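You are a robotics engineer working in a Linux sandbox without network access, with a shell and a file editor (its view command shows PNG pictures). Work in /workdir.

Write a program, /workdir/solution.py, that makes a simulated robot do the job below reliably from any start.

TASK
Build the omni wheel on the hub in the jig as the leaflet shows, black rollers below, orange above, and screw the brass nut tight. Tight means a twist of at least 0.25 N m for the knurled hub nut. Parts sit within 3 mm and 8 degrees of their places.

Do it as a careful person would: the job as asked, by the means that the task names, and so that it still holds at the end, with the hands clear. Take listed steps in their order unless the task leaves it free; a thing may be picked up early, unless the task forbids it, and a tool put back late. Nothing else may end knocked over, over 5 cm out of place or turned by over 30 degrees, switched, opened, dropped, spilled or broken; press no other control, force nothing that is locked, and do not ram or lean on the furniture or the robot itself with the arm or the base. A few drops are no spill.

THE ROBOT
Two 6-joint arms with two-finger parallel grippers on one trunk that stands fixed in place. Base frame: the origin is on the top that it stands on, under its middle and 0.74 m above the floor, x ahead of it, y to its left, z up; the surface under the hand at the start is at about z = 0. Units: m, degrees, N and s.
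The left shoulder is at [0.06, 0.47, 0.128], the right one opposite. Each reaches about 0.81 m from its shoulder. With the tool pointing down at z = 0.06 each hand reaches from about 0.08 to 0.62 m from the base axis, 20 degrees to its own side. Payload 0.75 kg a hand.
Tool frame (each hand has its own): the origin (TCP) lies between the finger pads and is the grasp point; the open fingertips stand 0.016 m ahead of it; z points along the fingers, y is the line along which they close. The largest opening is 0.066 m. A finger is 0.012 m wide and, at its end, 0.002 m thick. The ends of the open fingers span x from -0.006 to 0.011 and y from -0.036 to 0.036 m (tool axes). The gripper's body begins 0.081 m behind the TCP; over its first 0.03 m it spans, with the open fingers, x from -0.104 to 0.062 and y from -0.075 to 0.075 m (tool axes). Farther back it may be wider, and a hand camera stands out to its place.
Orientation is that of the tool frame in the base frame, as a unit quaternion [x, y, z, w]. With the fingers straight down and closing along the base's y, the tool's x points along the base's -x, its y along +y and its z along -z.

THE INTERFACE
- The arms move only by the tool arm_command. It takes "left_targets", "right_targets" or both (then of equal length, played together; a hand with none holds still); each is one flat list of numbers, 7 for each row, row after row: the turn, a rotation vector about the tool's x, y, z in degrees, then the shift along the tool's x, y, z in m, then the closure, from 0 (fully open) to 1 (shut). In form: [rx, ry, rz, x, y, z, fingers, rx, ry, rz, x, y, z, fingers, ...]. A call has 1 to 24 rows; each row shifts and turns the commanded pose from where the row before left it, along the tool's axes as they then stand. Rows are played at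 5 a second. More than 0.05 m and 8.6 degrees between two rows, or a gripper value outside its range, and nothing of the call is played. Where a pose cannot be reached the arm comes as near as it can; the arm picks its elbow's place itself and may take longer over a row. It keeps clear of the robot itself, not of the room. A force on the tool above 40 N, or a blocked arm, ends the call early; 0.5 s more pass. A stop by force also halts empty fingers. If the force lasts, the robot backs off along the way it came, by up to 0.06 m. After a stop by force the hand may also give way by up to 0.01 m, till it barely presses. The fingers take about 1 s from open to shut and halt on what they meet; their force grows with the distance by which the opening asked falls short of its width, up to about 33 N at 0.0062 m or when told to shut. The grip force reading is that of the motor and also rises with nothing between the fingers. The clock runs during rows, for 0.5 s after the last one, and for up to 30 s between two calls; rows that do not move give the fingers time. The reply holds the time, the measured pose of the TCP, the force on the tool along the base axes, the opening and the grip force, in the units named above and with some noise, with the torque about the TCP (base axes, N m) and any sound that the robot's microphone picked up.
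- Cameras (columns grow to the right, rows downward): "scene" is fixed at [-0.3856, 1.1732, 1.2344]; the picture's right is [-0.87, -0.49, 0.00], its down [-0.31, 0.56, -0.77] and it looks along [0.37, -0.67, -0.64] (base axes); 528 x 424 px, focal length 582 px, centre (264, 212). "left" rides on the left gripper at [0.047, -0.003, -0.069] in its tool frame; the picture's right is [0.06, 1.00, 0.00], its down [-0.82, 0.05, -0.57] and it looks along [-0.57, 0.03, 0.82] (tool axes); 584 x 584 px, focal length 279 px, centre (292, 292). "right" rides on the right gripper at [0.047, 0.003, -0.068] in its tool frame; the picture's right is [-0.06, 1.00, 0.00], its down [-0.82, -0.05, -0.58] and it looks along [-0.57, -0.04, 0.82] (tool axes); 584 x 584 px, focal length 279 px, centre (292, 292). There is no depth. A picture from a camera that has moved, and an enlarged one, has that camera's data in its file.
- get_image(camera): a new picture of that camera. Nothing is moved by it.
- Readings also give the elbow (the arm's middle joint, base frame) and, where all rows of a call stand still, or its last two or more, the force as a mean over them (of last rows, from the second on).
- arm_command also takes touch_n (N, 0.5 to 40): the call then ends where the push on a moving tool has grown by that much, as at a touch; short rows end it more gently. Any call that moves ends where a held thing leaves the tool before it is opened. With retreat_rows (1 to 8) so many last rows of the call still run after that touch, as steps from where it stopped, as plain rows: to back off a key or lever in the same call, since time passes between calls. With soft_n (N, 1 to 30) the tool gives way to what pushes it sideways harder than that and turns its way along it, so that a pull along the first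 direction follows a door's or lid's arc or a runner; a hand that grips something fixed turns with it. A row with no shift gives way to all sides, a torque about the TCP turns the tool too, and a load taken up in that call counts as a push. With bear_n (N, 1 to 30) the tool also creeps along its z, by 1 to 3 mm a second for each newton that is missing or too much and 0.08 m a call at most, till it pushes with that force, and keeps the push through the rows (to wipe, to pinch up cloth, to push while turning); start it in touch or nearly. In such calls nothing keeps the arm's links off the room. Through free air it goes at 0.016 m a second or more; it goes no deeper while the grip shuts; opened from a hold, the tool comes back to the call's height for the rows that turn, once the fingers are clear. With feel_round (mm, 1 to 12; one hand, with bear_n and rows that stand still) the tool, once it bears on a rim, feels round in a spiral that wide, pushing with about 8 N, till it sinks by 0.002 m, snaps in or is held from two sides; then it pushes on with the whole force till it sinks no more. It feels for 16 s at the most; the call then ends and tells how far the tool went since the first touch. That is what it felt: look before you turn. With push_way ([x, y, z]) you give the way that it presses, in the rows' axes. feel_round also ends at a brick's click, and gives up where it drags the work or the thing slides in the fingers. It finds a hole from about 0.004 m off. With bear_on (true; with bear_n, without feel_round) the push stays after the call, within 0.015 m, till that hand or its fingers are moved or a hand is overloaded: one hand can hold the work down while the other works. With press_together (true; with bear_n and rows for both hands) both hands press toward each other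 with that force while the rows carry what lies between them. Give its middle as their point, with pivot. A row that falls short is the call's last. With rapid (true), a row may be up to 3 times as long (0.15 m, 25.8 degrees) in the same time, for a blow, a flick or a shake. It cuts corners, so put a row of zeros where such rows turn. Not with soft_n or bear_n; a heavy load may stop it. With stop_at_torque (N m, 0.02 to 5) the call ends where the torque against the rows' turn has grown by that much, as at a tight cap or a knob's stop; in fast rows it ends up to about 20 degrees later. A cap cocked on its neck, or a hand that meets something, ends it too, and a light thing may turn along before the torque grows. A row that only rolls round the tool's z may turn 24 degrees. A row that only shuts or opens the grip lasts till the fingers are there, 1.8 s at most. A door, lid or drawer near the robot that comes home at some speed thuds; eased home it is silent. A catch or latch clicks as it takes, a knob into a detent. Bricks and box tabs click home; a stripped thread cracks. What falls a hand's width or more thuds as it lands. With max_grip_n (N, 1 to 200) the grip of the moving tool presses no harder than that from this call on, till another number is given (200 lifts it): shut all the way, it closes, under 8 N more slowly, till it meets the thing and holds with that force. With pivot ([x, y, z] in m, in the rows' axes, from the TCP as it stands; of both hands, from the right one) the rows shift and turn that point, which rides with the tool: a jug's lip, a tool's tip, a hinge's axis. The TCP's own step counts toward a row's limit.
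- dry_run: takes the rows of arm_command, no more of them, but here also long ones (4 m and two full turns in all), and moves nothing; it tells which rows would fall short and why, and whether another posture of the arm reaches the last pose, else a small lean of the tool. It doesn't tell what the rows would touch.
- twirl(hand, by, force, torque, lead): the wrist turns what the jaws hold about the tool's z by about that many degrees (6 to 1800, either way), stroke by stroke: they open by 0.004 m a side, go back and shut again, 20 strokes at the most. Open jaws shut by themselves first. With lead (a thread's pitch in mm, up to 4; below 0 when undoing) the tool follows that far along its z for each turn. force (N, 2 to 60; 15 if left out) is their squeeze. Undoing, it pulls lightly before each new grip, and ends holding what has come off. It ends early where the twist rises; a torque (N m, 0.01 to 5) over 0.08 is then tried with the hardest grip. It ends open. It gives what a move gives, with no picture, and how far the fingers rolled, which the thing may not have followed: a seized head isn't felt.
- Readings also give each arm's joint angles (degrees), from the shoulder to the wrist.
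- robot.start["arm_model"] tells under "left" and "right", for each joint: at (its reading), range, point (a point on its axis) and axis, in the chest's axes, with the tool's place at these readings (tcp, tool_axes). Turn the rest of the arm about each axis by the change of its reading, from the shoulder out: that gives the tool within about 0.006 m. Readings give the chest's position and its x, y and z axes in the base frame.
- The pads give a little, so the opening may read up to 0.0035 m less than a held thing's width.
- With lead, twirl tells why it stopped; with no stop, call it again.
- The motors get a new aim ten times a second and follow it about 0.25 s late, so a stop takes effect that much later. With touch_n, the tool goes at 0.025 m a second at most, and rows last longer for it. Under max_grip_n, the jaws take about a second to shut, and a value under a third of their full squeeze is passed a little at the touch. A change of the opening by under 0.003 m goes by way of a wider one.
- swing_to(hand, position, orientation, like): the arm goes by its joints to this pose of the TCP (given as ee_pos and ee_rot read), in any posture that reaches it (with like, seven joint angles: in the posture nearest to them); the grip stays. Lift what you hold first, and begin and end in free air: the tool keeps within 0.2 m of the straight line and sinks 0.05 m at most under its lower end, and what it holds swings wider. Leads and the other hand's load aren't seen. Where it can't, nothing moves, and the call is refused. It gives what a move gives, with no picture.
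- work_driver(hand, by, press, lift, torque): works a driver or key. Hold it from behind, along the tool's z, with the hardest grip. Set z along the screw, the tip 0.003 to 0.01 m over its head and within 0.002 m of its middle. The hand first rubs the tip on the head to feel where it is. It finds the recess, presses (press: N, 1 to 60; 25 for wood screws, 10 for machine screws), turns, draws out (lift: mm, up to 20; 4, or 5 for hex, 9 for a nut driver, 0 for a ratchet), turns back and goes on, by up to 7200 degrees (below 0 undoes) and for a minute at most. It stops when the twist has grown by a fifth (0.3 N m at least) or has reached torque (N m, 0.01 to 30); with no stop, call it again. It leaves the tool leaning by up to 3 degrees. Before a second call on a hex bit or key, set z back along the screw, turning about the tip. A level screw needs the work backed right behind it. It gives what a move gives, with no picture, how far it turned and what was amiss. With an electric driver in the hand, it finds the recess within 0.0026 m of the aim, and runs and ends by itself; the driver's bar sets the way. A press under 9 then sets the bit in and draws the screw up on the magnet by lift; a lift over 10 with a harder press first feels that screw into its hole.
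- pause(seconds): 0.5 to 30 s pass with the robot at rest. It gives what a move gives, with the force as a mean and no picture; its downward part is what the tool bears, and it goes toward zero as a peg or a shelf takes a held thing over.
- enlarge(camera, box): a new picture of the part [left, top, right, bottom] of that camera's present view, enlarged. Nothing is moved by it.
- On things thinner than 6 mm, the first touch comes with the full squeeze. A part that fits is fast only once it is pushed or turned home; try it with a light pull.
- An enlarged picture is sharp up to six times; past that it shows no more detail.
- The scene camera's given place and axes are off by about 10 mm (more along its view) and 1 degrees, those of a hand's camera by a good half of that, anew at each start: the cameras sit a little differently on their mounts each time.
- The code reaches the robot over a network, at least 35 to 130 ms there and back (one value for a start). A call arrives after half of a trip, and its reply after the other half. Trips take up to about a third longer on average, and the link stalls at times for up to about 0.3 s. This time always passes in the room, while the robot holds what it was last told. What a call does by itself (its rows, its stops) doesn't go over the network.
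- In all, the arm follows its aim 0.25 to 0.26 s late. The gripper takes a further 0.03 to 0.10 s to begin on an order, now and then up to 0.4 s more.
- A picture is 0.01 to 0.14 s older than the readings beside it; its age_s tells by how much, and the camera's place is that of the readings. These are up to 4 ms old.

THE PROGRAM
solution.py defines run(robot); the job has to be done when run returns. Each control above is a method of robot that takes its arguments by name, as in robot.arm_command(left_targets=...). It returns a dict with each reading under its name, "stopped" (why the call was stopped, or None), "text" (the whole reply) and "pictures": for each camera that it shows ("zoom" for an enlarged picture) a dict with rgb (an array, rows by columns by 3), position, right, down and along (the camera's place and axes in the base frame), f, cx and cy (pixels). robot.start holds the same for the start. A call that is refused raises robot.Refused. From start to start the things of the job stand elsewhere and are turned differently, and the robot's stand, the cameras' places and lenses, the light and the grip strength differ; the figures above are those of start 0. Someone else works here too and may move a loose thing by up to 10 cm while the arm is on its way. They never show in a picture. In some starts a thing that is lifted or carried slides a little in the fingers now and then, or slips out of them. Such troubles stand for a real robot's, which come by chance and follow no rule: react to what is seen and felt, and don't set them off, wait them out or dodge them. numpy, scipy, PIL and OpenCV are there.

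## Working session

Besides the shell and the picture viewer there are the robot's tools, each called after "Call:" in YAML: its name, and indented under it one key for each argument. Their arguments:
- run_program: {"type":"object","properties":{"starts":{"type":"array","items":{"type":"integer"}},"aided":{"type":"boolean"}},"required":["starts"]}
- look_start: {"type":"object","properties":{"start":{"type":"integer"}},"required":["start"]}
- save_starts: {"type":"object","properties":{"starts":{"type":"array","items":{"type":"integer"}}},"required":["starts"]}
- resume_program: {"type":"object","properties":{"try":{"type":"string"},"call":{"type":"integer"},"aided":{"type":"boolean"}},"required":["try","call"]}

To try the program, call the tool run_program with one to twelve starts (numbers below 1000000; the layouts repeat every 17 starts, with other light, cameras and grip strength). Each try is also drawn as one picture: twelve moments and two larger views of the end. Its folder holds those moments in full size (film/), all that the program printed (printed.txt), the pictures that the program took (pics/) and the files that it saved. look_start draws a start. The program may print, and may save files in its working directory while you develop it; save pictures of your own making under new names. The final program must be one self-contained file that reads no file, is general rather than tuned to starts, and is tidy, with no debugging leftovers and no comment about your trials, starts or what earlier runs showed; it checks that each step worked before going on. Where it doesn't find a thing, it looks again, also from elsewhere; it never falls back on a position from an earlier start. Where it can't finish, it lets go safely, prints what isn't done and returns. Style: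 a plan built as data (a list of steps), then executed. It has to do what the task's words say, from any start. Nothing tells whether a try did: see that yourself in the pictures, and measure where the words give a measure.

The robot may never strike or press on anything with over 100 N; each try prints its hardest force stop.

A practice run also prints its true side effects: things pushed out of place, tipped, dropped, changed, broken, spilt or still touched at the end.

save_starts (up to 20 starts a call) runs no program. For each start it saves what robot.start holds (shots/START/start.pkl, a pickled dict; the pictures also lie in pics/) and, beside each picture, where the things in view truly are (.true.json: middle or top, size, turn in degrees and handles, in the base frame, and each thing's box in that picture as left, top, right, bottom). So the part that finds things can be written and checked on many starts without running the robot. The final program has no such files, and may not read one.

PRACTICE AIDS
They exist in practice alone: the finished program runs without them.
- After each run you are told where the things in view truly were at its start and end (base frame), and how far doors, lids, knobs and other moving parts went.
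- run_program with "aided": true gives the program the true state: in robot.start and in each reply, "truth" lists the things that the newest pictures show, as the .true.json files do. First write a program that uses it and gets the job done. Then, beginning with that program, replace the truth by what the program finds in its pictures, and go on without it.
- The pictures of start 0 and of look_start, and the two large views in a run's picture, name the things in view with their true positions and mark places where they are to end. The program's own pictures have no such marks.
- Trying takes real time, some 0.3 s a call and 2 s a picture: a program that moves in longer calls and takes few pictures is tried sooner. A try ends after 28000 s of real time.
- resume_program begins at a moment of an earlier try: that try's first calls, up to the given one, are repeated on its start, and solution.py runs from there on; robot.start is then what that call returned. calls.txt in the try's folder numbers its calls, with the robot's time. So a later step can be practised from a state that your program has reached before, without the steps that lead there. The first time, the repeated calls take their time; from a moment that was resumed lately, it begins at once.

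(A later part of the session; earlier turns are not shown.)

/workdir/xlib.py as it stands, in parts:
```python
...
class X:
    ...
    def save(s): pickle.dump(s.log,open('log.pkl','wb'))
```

Call:
run_program:
  starts: [104,105,107,114]

```text
start 104: the program ran to its end; ended at 895 s after 441 calls; force stops 0; side effects: none; picture: runs/046_start104/film.png
truly, at the start (base frame, m): slotted plate middle [0.221, 0.144, 0.006], turned -94.0 degrees; middle plate middle [0.172, -0.141, 0.015], turned 77.0 degrees; cover plate middle [0.396, -0.245, 0.006], turned -78.0 degrees; wheel roller middle [0.438, 0.349, 0.021], turned -110.0 degrees; wheel roller middle [0.186, -0.009, 0.013], turned -62.0 degrees; wheel roller middle [0.501, 0.12, 0.013], turned 85.0 degrees; wheel roller middle [0.466, 0.034, 0.013], turned 127.0 degrees; wheel roller middle [0.2, 0.313, 0.013], turned -134.0 degrees; wheel roller middle [0.401, 0.102, 0.013], turned -151.0 degrees; wheel roller middle [0.5, -0.488, 0.013], turned -38.0 degrees; wheel roller middle [0.263, -0.331, 0.013], turned 176.0 degrees; wheel roller middle [0.174, -0.289, 0.013], turned 34.0 degrees; wheel roller middle [0.586, -0.285, 0.013], turned 19.0 degrees; wheel roller middle [0.473, -0.075, 0.013], turned -179.0 degrees; wheel roller middle [0.21, -0.564, 0.013], turned -9.0 degrees; knurled hub nut middle [0.431, 0.175, 0.007], turned -60.0 degrees
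truly, at the end (base frame, m): slotted plate middle [0.33, -0.06, 0.041], turned 27.0 degrees; middle plate middle [0.33, -0.06, 0.062], turned -33.0 degrees; cover plate middle [0.33, -0.06, 0.083], turned -152.0 degrees; wheel roller middle [0.383, -0.093, 0.044], turned 57.0 degrees; wheel roller middle [0.333, 0.003, 0.044], turned -3.0 degrees; wheel roller middle [0.385, -0.031, 0.044], turned 117.0 degrees; wheel roller middle [0.274, -0.089, 0.044], turned 117.0 degrees; wheel roller middle [0.277, -0.026, 0.044], turned -123.0 degrees; wheel roller middle [0.327, -0.122, 0.044], turned -3.0 degrees; wheel roller middle [0.267, -0.057, 0.074], turned 87.0 degrees; wheel roller middle [0.296, -0.112, 0.074], turned 147.0 degrees; wheel roller middle [0.302, -0.004, 0.074], turned 27.0 degrees; wheel roller middle [0.363, -0.007, 0.074], turned -33.0 degrees; wheel roller middle [0.393, -0.063, 0.074], turned 87.0 degrees; wheel roller middle [0.359, -0.115, 0.074], turned 27.0 degrees; knurled hub nut middle [0.33, -0.06, 0.096], turned -28.0 degrees
Mishap: the blue part is not where it was
Mishap: the black part cannot be taken as planned
The nut is down and took a twist of 0.57 N m.
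The wheel is built and the nut is tight.

start 105: the program ran to its end; ended at 907 s after 443 calls; force stops 0; side effects: none; picture: runs/046_start105/film.png
truly, at the start (base frame, m): slotted plate middle [0.179, 0.275, 0.006], turned -16.0 degrees; middle plate middle [0.137, 0.026, 0.015], turned 0.0 degrees; cover plate middle [0.581, -0.131, 0.006], turned -104.0 degrees; wheel roller middle [0.349, 0.312, 0.013], turned 113.0 degrees; wheel roller middle [0.461, 0.317, 0.013], turned -31.0 degrees; wheel roller middle [0.411, 0.582, 0.013], turned 30.0 degrees; wheel roller middle [0.472, 0.245, 0.013], turned -59.0 degrees; wheel roller middle [0.384, 0.171, 0.013], turned 60.0 degrees; wheel roller middle [0.479, 0.437, 0.013], turned 117.0 degrees; wheel roller middle [0.06, -0.272, 0.013], turned 40.0 degrees; wheel roller middle [0.305, -0.046, 0.013], turned 91.0 degrees; wheel roller middle [0.446, -0.365, 0.013], turned -84.0 degrees; wheel roller middle [0.132, -0.277, 0.013], turned -39.0 degrees; wheel roller middle [0.425, -0.013, 0.013], turned -69.0 degrees; knurled hub nut middle [0.47, 0.516, 0.007], turned -81.0 degrees; hex hub middle [0.33, 0.09, 0.057], turned -90.0 degrees
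truly, at the end (base frame, m): slotted plate middle [0.33, 0.09, 0.041], turned -33.0 degrees; middle plate middle [0.33, 0.09, 0.062], turned 26.0 degrees; cover plate middle [0.33, 0.09, 0.083], turned -32.0 degrees; wheel roller middle [0.274, 0.062, 0.044], turned 117.0 degrees; wheel roller middle [0.383, 0.057, 0.044], turned -123.0 degrees; wheel roller middle [0.277, 0.123, 0.044], turned -123.0 degrees; wheel roller middle [0.386, 0.119, 0.044], turned 117.0 degrees; wheel roller middle [0.333, 0.153, 0.044], turned -2.0 degrees; wheel roller middle [0.326, 0.028, 0.044], turned -3.0 degrees; wheel roller middle [0.296, 0.037, 0.074], turned -33.0 degrees; wheel roller middle [0.359, 0.034, 0.074], turned 26.0 degrees; wheel roller middle [0.302, 0.146, 0.074], turned 26.0 degrees; wheel roller middle [0.365, 0.143, 0.074], turned -33.0 degrees; wheel roller middle [0.393, 0.086, 0.074], turned 87.0 degrees; wheel roller middle [0.267, 0.093, 0.074], turned -94.0 degrees; knurled hub nut middle [0.33, 0.09, 0.096], turned -147.0 degrees
The nut is down and took a twist of 0.52 N m.
The wheel is built and the nut is tight.

start 107: the program ran to its end; ended at 864 s after 434 calls; force stops 0; side effects: none; picture: runs/046_start107/film.png
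truly, at the start (base frame, m): slotted plate middle [0.213, 0.189, 0.006], turned -171.0 degrees; middle plate middle [0.177, -0.058, 0.015], turned 120.0 degrees; cover plate middle [0.455, -0.145, 0.006], turned -78.0 degrees; wheel roller middle [0.286, 0.546, 0.013], turned 35.0 degrees; wheel roller middle [0.524, 0.457, 0.013], turned -103.0 degrees; wheel roller middle [0.331, 0.315, 0.021], turned -17.0 degrees; wheel roller middle [0.067, 0.336, 0.013], turned 132.0 degrees; wheel roller middle [0.405, 0.23, 0.013], turned 180.0 degrees; wheel roller middle [0.385, 0.147, 0.013], turned 158.0 degrees; wheel roller middle [0.393, -0.336, 0.013], turned 112.0 degrees; wheel roller middle [0.549, -0.302, 0.013], turned -178.0 degrees; wheel roller middle [0.237, -0.385, 0.013], turned 156.0 degrees; wheel roller middle [0.201, -0.255, 0.021], turned 114.0 degrees; wheel roller middle [0.423, -0.026, 0.013], turned 15.0 degrees; wheel roller middle [0.298, -0.416, 0.013], turned -91.0 degrees; knurled hub nut middle [0.484, 0.049, 0.007], turned -158.0 degrees
truly, at the end (base frame, m): slotted plate middle [0.33, 0.04, 0.041], turned 88.0 degrees; middle plate middle [0.33, 0.04, 0.062], turned 147.0 degrees; cover plate middle [0.33, 0.04, 0.083], turned -151.0 degrees; wheel roller middle [0.276, 0.073, 0.044], turned -122.0 degrees; wheel roller middle [0.383, 0.007, 0.044], turned 58.0 degrees; wheel roller middle [0.331, 0.103, 0.044], turned -2.0 degrees; wheel roller middle [0.385, 0.07, 0.044], turned -61.0 degrees; wheel roller middle [0.328, -0.023, 0.044], turned 179.0 degrees; wheel roller middle [0.275, 0.011, 0.044], turned 118.0 degrees; wheel roller middle [0.393, 0.038, 0.074], turned 87.0 degrees; wheel roller middle [0.301, 0.096, 0.074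], turned -152.0 degrees; wheel roller middle [0.296, -0.014, 0.074], turned -33.0 degrees; wheel roller middle [0.267, 0.042, 0.074], turned 88.0 degrees; wheel roller middle [0.364, 0.093, 0.074], turned 148.0 degrees; wheel roller middle [0.359, -0.016, 0.074], turned 28.0 degrees; knurled hub nut middle [0.33, 0.04, 0.096], turned -166.0 degrees
Mishap: the orange part is not where it was
The nut is down and took a twist of 0.59 N m.
The wheel is built and the nut is tight.

start 114: the program ran to its end; ended at 847 s after 412 calls; force stops 0; side effects: none; picture: runs/046_start114/film.png
truly, at the start (base frame, m): slotted plate middle [0.182, 0.137, 0.006], turned -72.0 degrees; middle plate middle [0.141, -0.075, 0.015], turned -96.0 degrees; cover plate middle [0.372, -0.212, 0.006], turned -98.0 degrees; wheel roller middle [0.483, 0.176, 0.013], turned -178.0 degrees; wheel roller middle [0.376, 0.164, 0.013], turned -172.0 degrees; wheel roller middle [0.462, 0.008, 0.013], turned -136.0 degrees; wheel roller middle [0.429, 0.441, 0.013], turned -40.0 degrees; wheel roller middle [0.225, 0.485, 0.013], turned -99.0 degrees; wheel roller middle [0.382, 0.264, 0.013], turned -161.0 degrees; wheel roller middle [0.158, -0.217, 0.013], turned -110.0 degrees; wheel roller middle [0.206, -0.492, 0.013], turned 132.0 degrees; wheel roller middle [0.48, -0.497, 0.013], turned -147.0 degrees; wheel roller middle [0.344, -0.496, 0.013], turned 104.0 degrees; wheel roller middle [0.517, -0.282, 0.013], turned 51.0 degrees; wheel roller middle [0.422, -0.43, 0.013], turned 95.0 degrees; knurled hub nut middle [0.343, 0.102, 0.007], turned -35.0 degrees
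truly, at the end (base frame, m): slotted plate middle [0.33, -0.01, 0.041], turned 148.0 degrees; middle plate middle [0.33, -0.01, 0.062], turned 147.0 degrees; cover plate middle [0.33, -0.01, 0.083], turned -151.0 degrees; wheel roller middle [0.328, -0.073, 0.044], turned -2.0 degrees; wheel roller middle [0.277, 0.024, 0.044], turned 58.0 degrees; wheel roller middle [0.385, 0.02, 0.044], turned 118.0 degrees; wheel roller middle [0.332, 0.053, 0.044], turned -2.0 degrees; wheel roller middle [0.383, -0.044, 0.044], turned -121.0 degrees; wheel roller middle [0.275, -0.04, 0.044], turned 118.0 degrees; wheel roller middle [0.302, 0.046, 0.074], turned -152.0 degrees; wheel roller middle [0.364, 0.043, 0.074], turned -32.0 degrees; wheel roller middle [0.296, -0.062, 0.074], turned 147.0 degrees; wheel roller middle [0.359, -0.066, 0.074], turned -153.0 degrees; wheel roller middle [0.267, -0.006, 0.074], turned 88.0 degrees; wheel roller middle [0.393, -0.012, 0.074], turned -93.0 degrees; knurled hub nut middle [0.33, -0.01, 0.096], turned 81.0 degrees
The nut is down and took a twist of 0.59 N m.
The wheel is built and the nut is tight.
```

Call:
run_program:
  starts: [109,110,115,116]

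```text
start 109: the program ran to its end; ended at 836 s after 409 calls; force stops 0; side effects: none; picture: runs/047_start109/film.png
truly, at the start (base frame, m): slotted plate middle [0.135, 0.177, 0.006], turned -84.0 degrees; middle plate middle [0.189, -0.193, 0.015], turned 88.0 degrees; cover plate middle [0.506, -0.232, 0.006], turned -32.0 degrees; wheel roller middle [0.256, 0.471, 0.013], turned -122.0 degrees; wheel roller middle [0.396, 0.402, 0.013], turned 16.0 degrees; wheel roller middle [-0.001, 0.303, 0.013], turned -171.0 degrees; wheel roller middle [0.396, 0.289, 0.013], turned -97.0 degrees; wheel roller middle [0.283, 0.235, 0.013], turned -160.0 degrees; wheel roller middle [0.169, 0.066, 0.013], turned 175.0 degrees; wheel roller middle [0.353, -0.502, 0.013], turned -155.0 degrees; wheel roller middle [0.472, -0.425, 0.013], turned -137.0 degrees; wheel roller middle [0.264, -0.471, 0.013], turned -137.0 degrees; wheel roller middle [0.139, 0.002, 0.013], turned -152.0 degrees; wheel roller middle [0.246, -0.363, 0.021], turned -167.0 degrees; knurled hub nut middle [0.368, 0.118, 0.007], turned 101.0 degrees; hex hub middle [0.28, -0.01, 0.057], turned -90.0 degrees
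truly, at the end (base frame, m): slotted plate middle [0.28, -0.01, 0.041], turned 148.0 degrees; middle plate middle [0.28, -0.01, 0.062], turned -152.0 degrees; cover plate middle [0.28, -0.01, 0.083], turned -32.0 degrees; wheel roller middle [0.278, -0.073, 0.044], turned 178.0 degrees; wheel roller middle [0.282, 0.052, 0.044], turned -2.0 degrees; wheel roller middle [0.335, 0.02, 0.044], turned -62.0 degrees; wheel roller middle [0.224, -0.039, 0.044], turned -62.0 degrees; wheel roller middle [0.333, -0.044, 0.044], turned 58.0 degrees; wheel roller middle [0.228, 0.024, 0.044], turned 58.0 degrees; wheel roller middle [0.217, -0.007, 0.074], turned -92.0 degrees; wheel roller middle [0.313, 0.043, 0.074], turned 149.0 degrees; wheel roller middle [0.246, -0.063, 0.074], turned -32.0 degrees; wheel roller middle [0.31, -0.066, 0.074], turned -153.0 degrees; wheel roller middle [0.343, -0.012, 0.074], turned -92.0 degrees; wheel roller middle [0.251, 0.045, 0.074], turned -152.0 degrees; knurled hub nut middle [0.28, -0.01, 0.096], turned -176.0 degrees
The nut is down and took a twist of 0.65 N m.
The wheel is built and the nut is tight.

start 110: the program ran to its end; ended at 838 s after 421 calls; force stops 0; side effects: none; picture: runs/047_start110/film.png
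truly, at the start (base frame, m): slotted plate middle [0.176, 0.094, 0.006], turned -128.0 degrees; middle plate middle [0.117, -0.181, 0.015], turned -61.0 degrees; cover plate middle [0.505, -0.219, 0.006], turned -86.0 degrees; wheel roller middle [0.269, 0.482, 0.013], turned -110.0 degrees; wheel roller middle [0.423, 0.459, 0.013], turned 138.0 degrees; wheel roller middle [0.437, 0.142, 0.013], turned 67.0 degrees; wheel roller middle [0.219, 0.362, 0.021], turned -53.0 degrees; wheel roller middle [0.446, 0.058, 0.013], turned 145.0 degrees; wheel roller middle [0.226, 0.259, 0.013], turned 166.0 degrees; wheel roller middle [0.441, -0.48, 0.013], turned 13.0 degrees; wheel roller middle [0.306, -0.129, 0.013], turned -129.0 degrees; wheel roller middle [0.383, -0.104, 0.013], turned -68.0 degrees; wheel roller middle [0.265, -0.496, 0.013], turned -130.0 degrees; wheel roller middle [0.281, -0.228, 0.013], turned -17.0 degrees; wheel roller middle [0.466, -0.397, 0.013], turned -69.0 degrees; knurled hub nut middle [0.329, 0.119, 0.007], turned 30.0 degrees
truly, at the end (base frame, m): slotted plate middle [0.33, -0.01, 0.041], turned 148.0 degrees; middle plate middle [0.33, -0.01, 0.062], turned -152.0 degrees; cover plate middle [0.33, -0.01, 0.083], turned 147.0 degrees; wheel roller middle [0.385, 0.019, 0.044], turned 118.0 degrees; wheel roller middle [0.275, -0.039, 0.044], turned 118.0 degrees; wheel roller middle [0.383, -0.043, 0.044], turned 58.0 degrees; wheel roller middle [0.332, 0.053, 0.044], turned -2.0 degrees; wheel roller middle [0.277, 0.023, 0.044], turned 58.0 degrees; wheel roller middle [0.329, -0.073, 0.044], turned 178.0 degrees; wheel roller middle [0.267, -0.009, 0.074], turned 88.0 degrees; wheel roller middle [0.301, 0.045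, 0.074], turned -152.0 degrees; wheel roller middle [0.364, 0.043, 0.074], turned -31.0 degrees; wheel roller middle [0.36, -0.065, 0.074], turned -152.0 degrees; wheel roller middle [0.296, -0.063, 0.074], turned -32.0 degrees; wheel roller middle [0.393, -0.013, 0.074], turned -91.0 degrees; knurled hub nut middle [0.33, -0.01, 0.096], turned -54.0 degrees
The nut is down and took a twist of 0.61 N m.
The wheel is built and the nut is tight.

start 115: the program ran to its end; ended at 917 s after 466 calls; force stops 0; side effects: none; picture: runs/047_start115/film.png
truly, at the start (base frame, m): slotted plate middle [0.164, 0.22, 0.006], turned -116.0 degrees; middle plate middle [0.252, -0.089, 0.015], turned -92.0 degrees; cover plate middle [0.429, -0.099, 0.006], turned -97.0 degrees; wheel roller middle [0.344, 0.255, 0.013], turned 2.0 degrees; wheel roller middle [0.309, 0.45, 0.022], turned -93.0 degrees; wheel roller middle [0.313, 0.278, 0.013], turned -145.0 degrees; wheel roller middle [0.191, 0.545, 0.013], turned -108.0 degrees; wheel roller middle [0.475, 0.245, 0.013], turned -41.0 degrees; wheel roller middle [0.428, 0.312, 0.013], turned 34.0 degrees; wheel roller middle [0.474, -0.281, 0.013], turned -1.0 degrees; wheel roller middle [0.291, -0.362, 0.013], turned -111.0 degrees; wheel roller middle [0.211, 0.042, 0.013], turned -114.0 degrees; wheel roller middle [0.16, -0.336, 0.013], turned -99.0 degrees; wheel roller middle [0.562, -0.25, 0.013], turned -149.0 degrees; wheel roller middle [0.419, -0.397, 0.013], turned 53.0 degrees; knurled hub nut middle [0.451, 0.04, 0.007], turned 86.0 degrees
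truly, at the end (base frame, m): slotted plate middle [0.33, 0.09, 0.041], turned -93.0 degrees; middle plate middle [0.33, 0.09, 0.062], turned 86.0 degrees; cover plate middle [0.33, 0.09, 0.083], turned -152.0 degrees; wheel roller middle [0.274, 0.061, 0.044], turned -63.0 degrees; wheel roller middle [0.278, 0.124, 0.044], turned -123.0 degrees; wheel roller middle [0.327, 0.027, 0.044], turned 177.0 degrees; wheel roller middle [0.386, 0.119, 0.044], turned -63.0 degrees; wheel roller middle [0.383, 0.056, 0.044], turned 57.0 degrees; wheel roller middle [0.334, 0.152, 0.044], turned -3.0 degrees; wheel roller middle [0.295, 0.038, 0.074], turned 146.0 degrees; wheel roller middle [0.365, 0.142, 0.074], turned -33.0 degrees; wheel roller middle [0.302, 0.146, 0.074], turned 26.0 degrees; wheel roller middle [0.392, 0.086, 0.074], turned 86.0 degrees; wheel roller middle [0.267, 0.094, 0.074], turned -94.0 degrees; wheel roller middle [0.358, 0.034, 0.074], turned 26.0 degrees; knurled hub nut middle [0.33, 0.09, 0.096], turned 174.0 degrees
The nut is down and took a twist of 0.52 N m.
The wheel is built and the nut is tight.

start 116: the program ran to its end; ended at 843 s after 405 calls; force stops 0; side effects: none; picture: runs/047_start116/film.png
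truly, at the start (base frame, m): slotted plate middle [0.167, 0.167, 0.006], turned 160.0 degrees; middle plate middle [0.191, -0.077, 0.015], turned 136.0 degrees; cover plate middle [0.445, -0.014, 0.006], turned 84.0 degrees; wheel roller middle [0.475, 0.517, 0.013], turned -75.0 degrees; wheel roller middle [0.474, 0.43, 0.013], turned 55.0 degrees; wheel roller middle [0.369, 0.522, 0.013], turned -59.0 degrees; wheel roller middle [0.431, 0.154, 0.013], turned -23.0 degrees; wheel roller middle [0.445, 0.244, 0.013], turned -62.0 degrees; wheel roller middle [0.376, 0.321, 0.021], turned 164.0 degrees; wheel roller middle [0.174, -0.247, 0.013], turned -44.0 degrees; wheel roller middle [0.286, -0.324, 0.013], turned 32.0 degrees; wheel roller middle [0.124, -0.345, 0.013], turned 70.0 degrees; wheel roller middle [0.451, -0.322, 0.013], turned -68.0 degrees; wheel roller middle [0.356, -0.366, 0.013], turned 1.0 degrees; wheel roller middle [0.37, -0.142, 0.021], turned -1.0 degrees; knurled hub nut middle [0.482, 0.316, 0.007], turned 13.0 degrees
truly, at the end (base frame, m): slotted plate middle [0.33, 0.09, 0.041], turned 88.0 degrees; middle plate middle [0.33, 0.09, 0.062], turned -92.0 degrees; cover plate middle [0.33, 0.09, 0.083], turned -32.0 degrees; wheel roller middle [0.383, 0.057, 0.044], turned -122.0 degrees; wheel roller middle [0.275, 0.061, 0.044], turned -62.0 degrees; wheel roller middle [0.329, 0.027, 0.044], turned -2.0 degrees; wheel roller middle [0.385, 0.119, 0.044], turned -62.0 degrees; wheel roller middle [0.277, 0.124, 0.044], turned -122.0 degrees; wheel roller middle [0.333, 0.152, 0.044], turned 178.0 degrees; wheel roller middle [0.36, 0.035, 0.074], turned -152.0 degrees; wheel roller middle [0.267, 0.093, 0.074], turned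 88.0 degrees; wheel roller middle [0.393, 0.089, 0.074], turned -92.0 degrees; wheel roller middle [0.363, 0.144, 0.074], turned 149.0 degrees; wheel roller middle [0.296, 0.037, 0.074], turned 148.0 degrees; wheel roller middle [0.301, 0.146, 0.074], turned -152.0 degrees; knurled hub nut middle [0.33, 0.09, 0.096], turned 175.0 degrees
The nut is down and took a twist of 0.51 N m.
The wheel is built and the nut is tight.
```

```bash
cd /workdir; md5sum solution.py runs/04[567]*/solution.py | awk '{print $1}' | sort | uniq -c; cat runs/04[567]*/printed.txt | grep -v "^The wheel" | sed 's/[0-9]\.[0-9]* N m/X/' | sort | uniq -c; grep -h "twist" runs/04[567]*/printed.txt | awk '{print $10}' | sort | xargs; python - <<'E'
import glob,json,numpy as np
from PIL import Image,ImageDraw
ds=sorted(glob.glob('runs/04[567]*')); W=260
out=Image.new('RGB',(6*W,4*W))
for i,d in enumerate(ds):
    fs=sorted((f for f in glob.glob(d+'/pics/*.png') if 'scene' not in f),key=lambda f:int(f.split('/')[-1].split('_')[0]))
    a=Image.open(fs[-1]).convert('RGB'); w,h=a.size
    a=a.crop((int(w*.17),0,int(w*.83),int(h*.66))).resize((W,W))
    s=Image.open(sorted(glob.glob(d+'/film/*.png'))[-1]).convert('RGB'); r=np.array(s).astype(int)
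    m=(r[...,0]>1.6*r[...,1])&(r[...,0]>2.6*r[...,2])&(r[...,0]>110); H,Wd=m.shape; m[:int(H*.3)]=0; m[int(H*.62):]=0; m[:,:int(Wd*.36)]=0; m[:,int(Wd*.65):]=0
    y,x=np.median(np.argwhere(m),0); k=Wd*.075
    s=s.crop((int(x-k),int(y-k),int(x+k),int(y+k))).resize((W,W),Image.LANCZOS)
    ImageDraw.Draw(a).text((4,4),d.split('_')[1],fill='yellow')
    out.paste(a,((i%6)*W,(i//6)*2*W)); out.paste(s,((i%6)*W,((i//6)*2+1)*W))
out.save('tmp/m1.png')
E
```

```text
     13 e7bd161602ec08f74b9eb329968a6ff7
      1 Mishap: the black part cannot be taken as planned
      1 Mishap: the black part is not where it was
      1 Mishap: the blue part is not where it was
      1 Mishap: the nut part is not where it was
      1 Mishap: the orange part is not where it was
     12 The nut is down and took a twist of X.
0.45 0.51 0.51 0.52 0.52 0.55 0.57 0.59 0.59 0.61 0.62 0.65
```

View /workdir/tmp/m1.png

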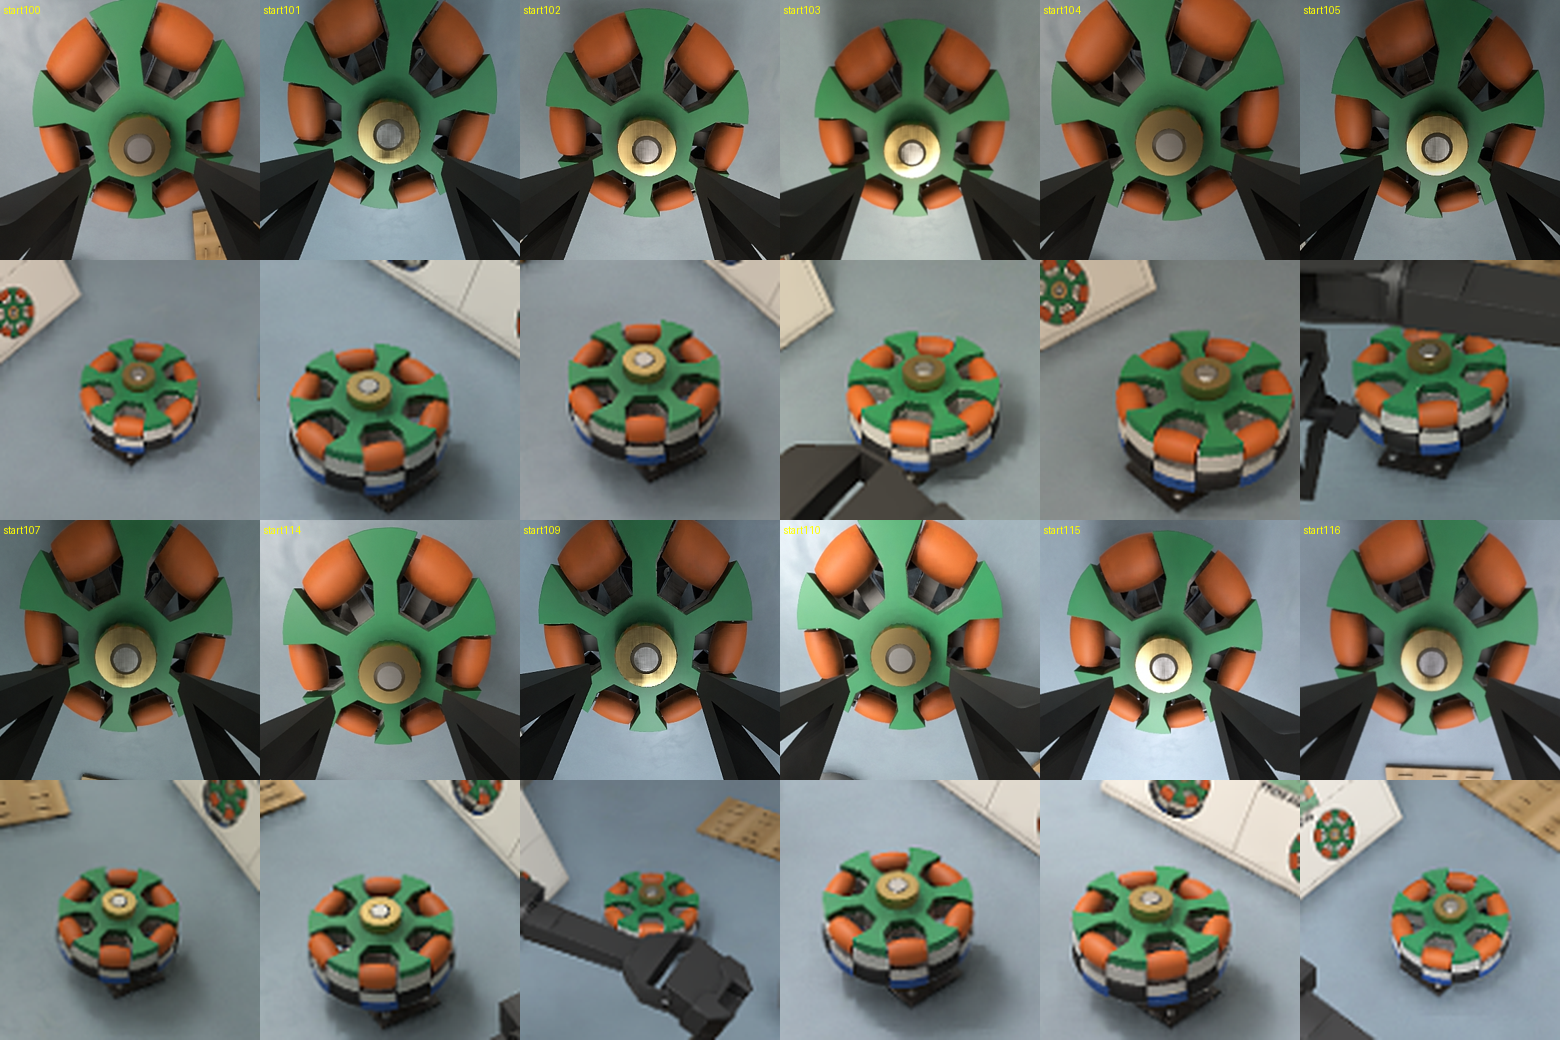

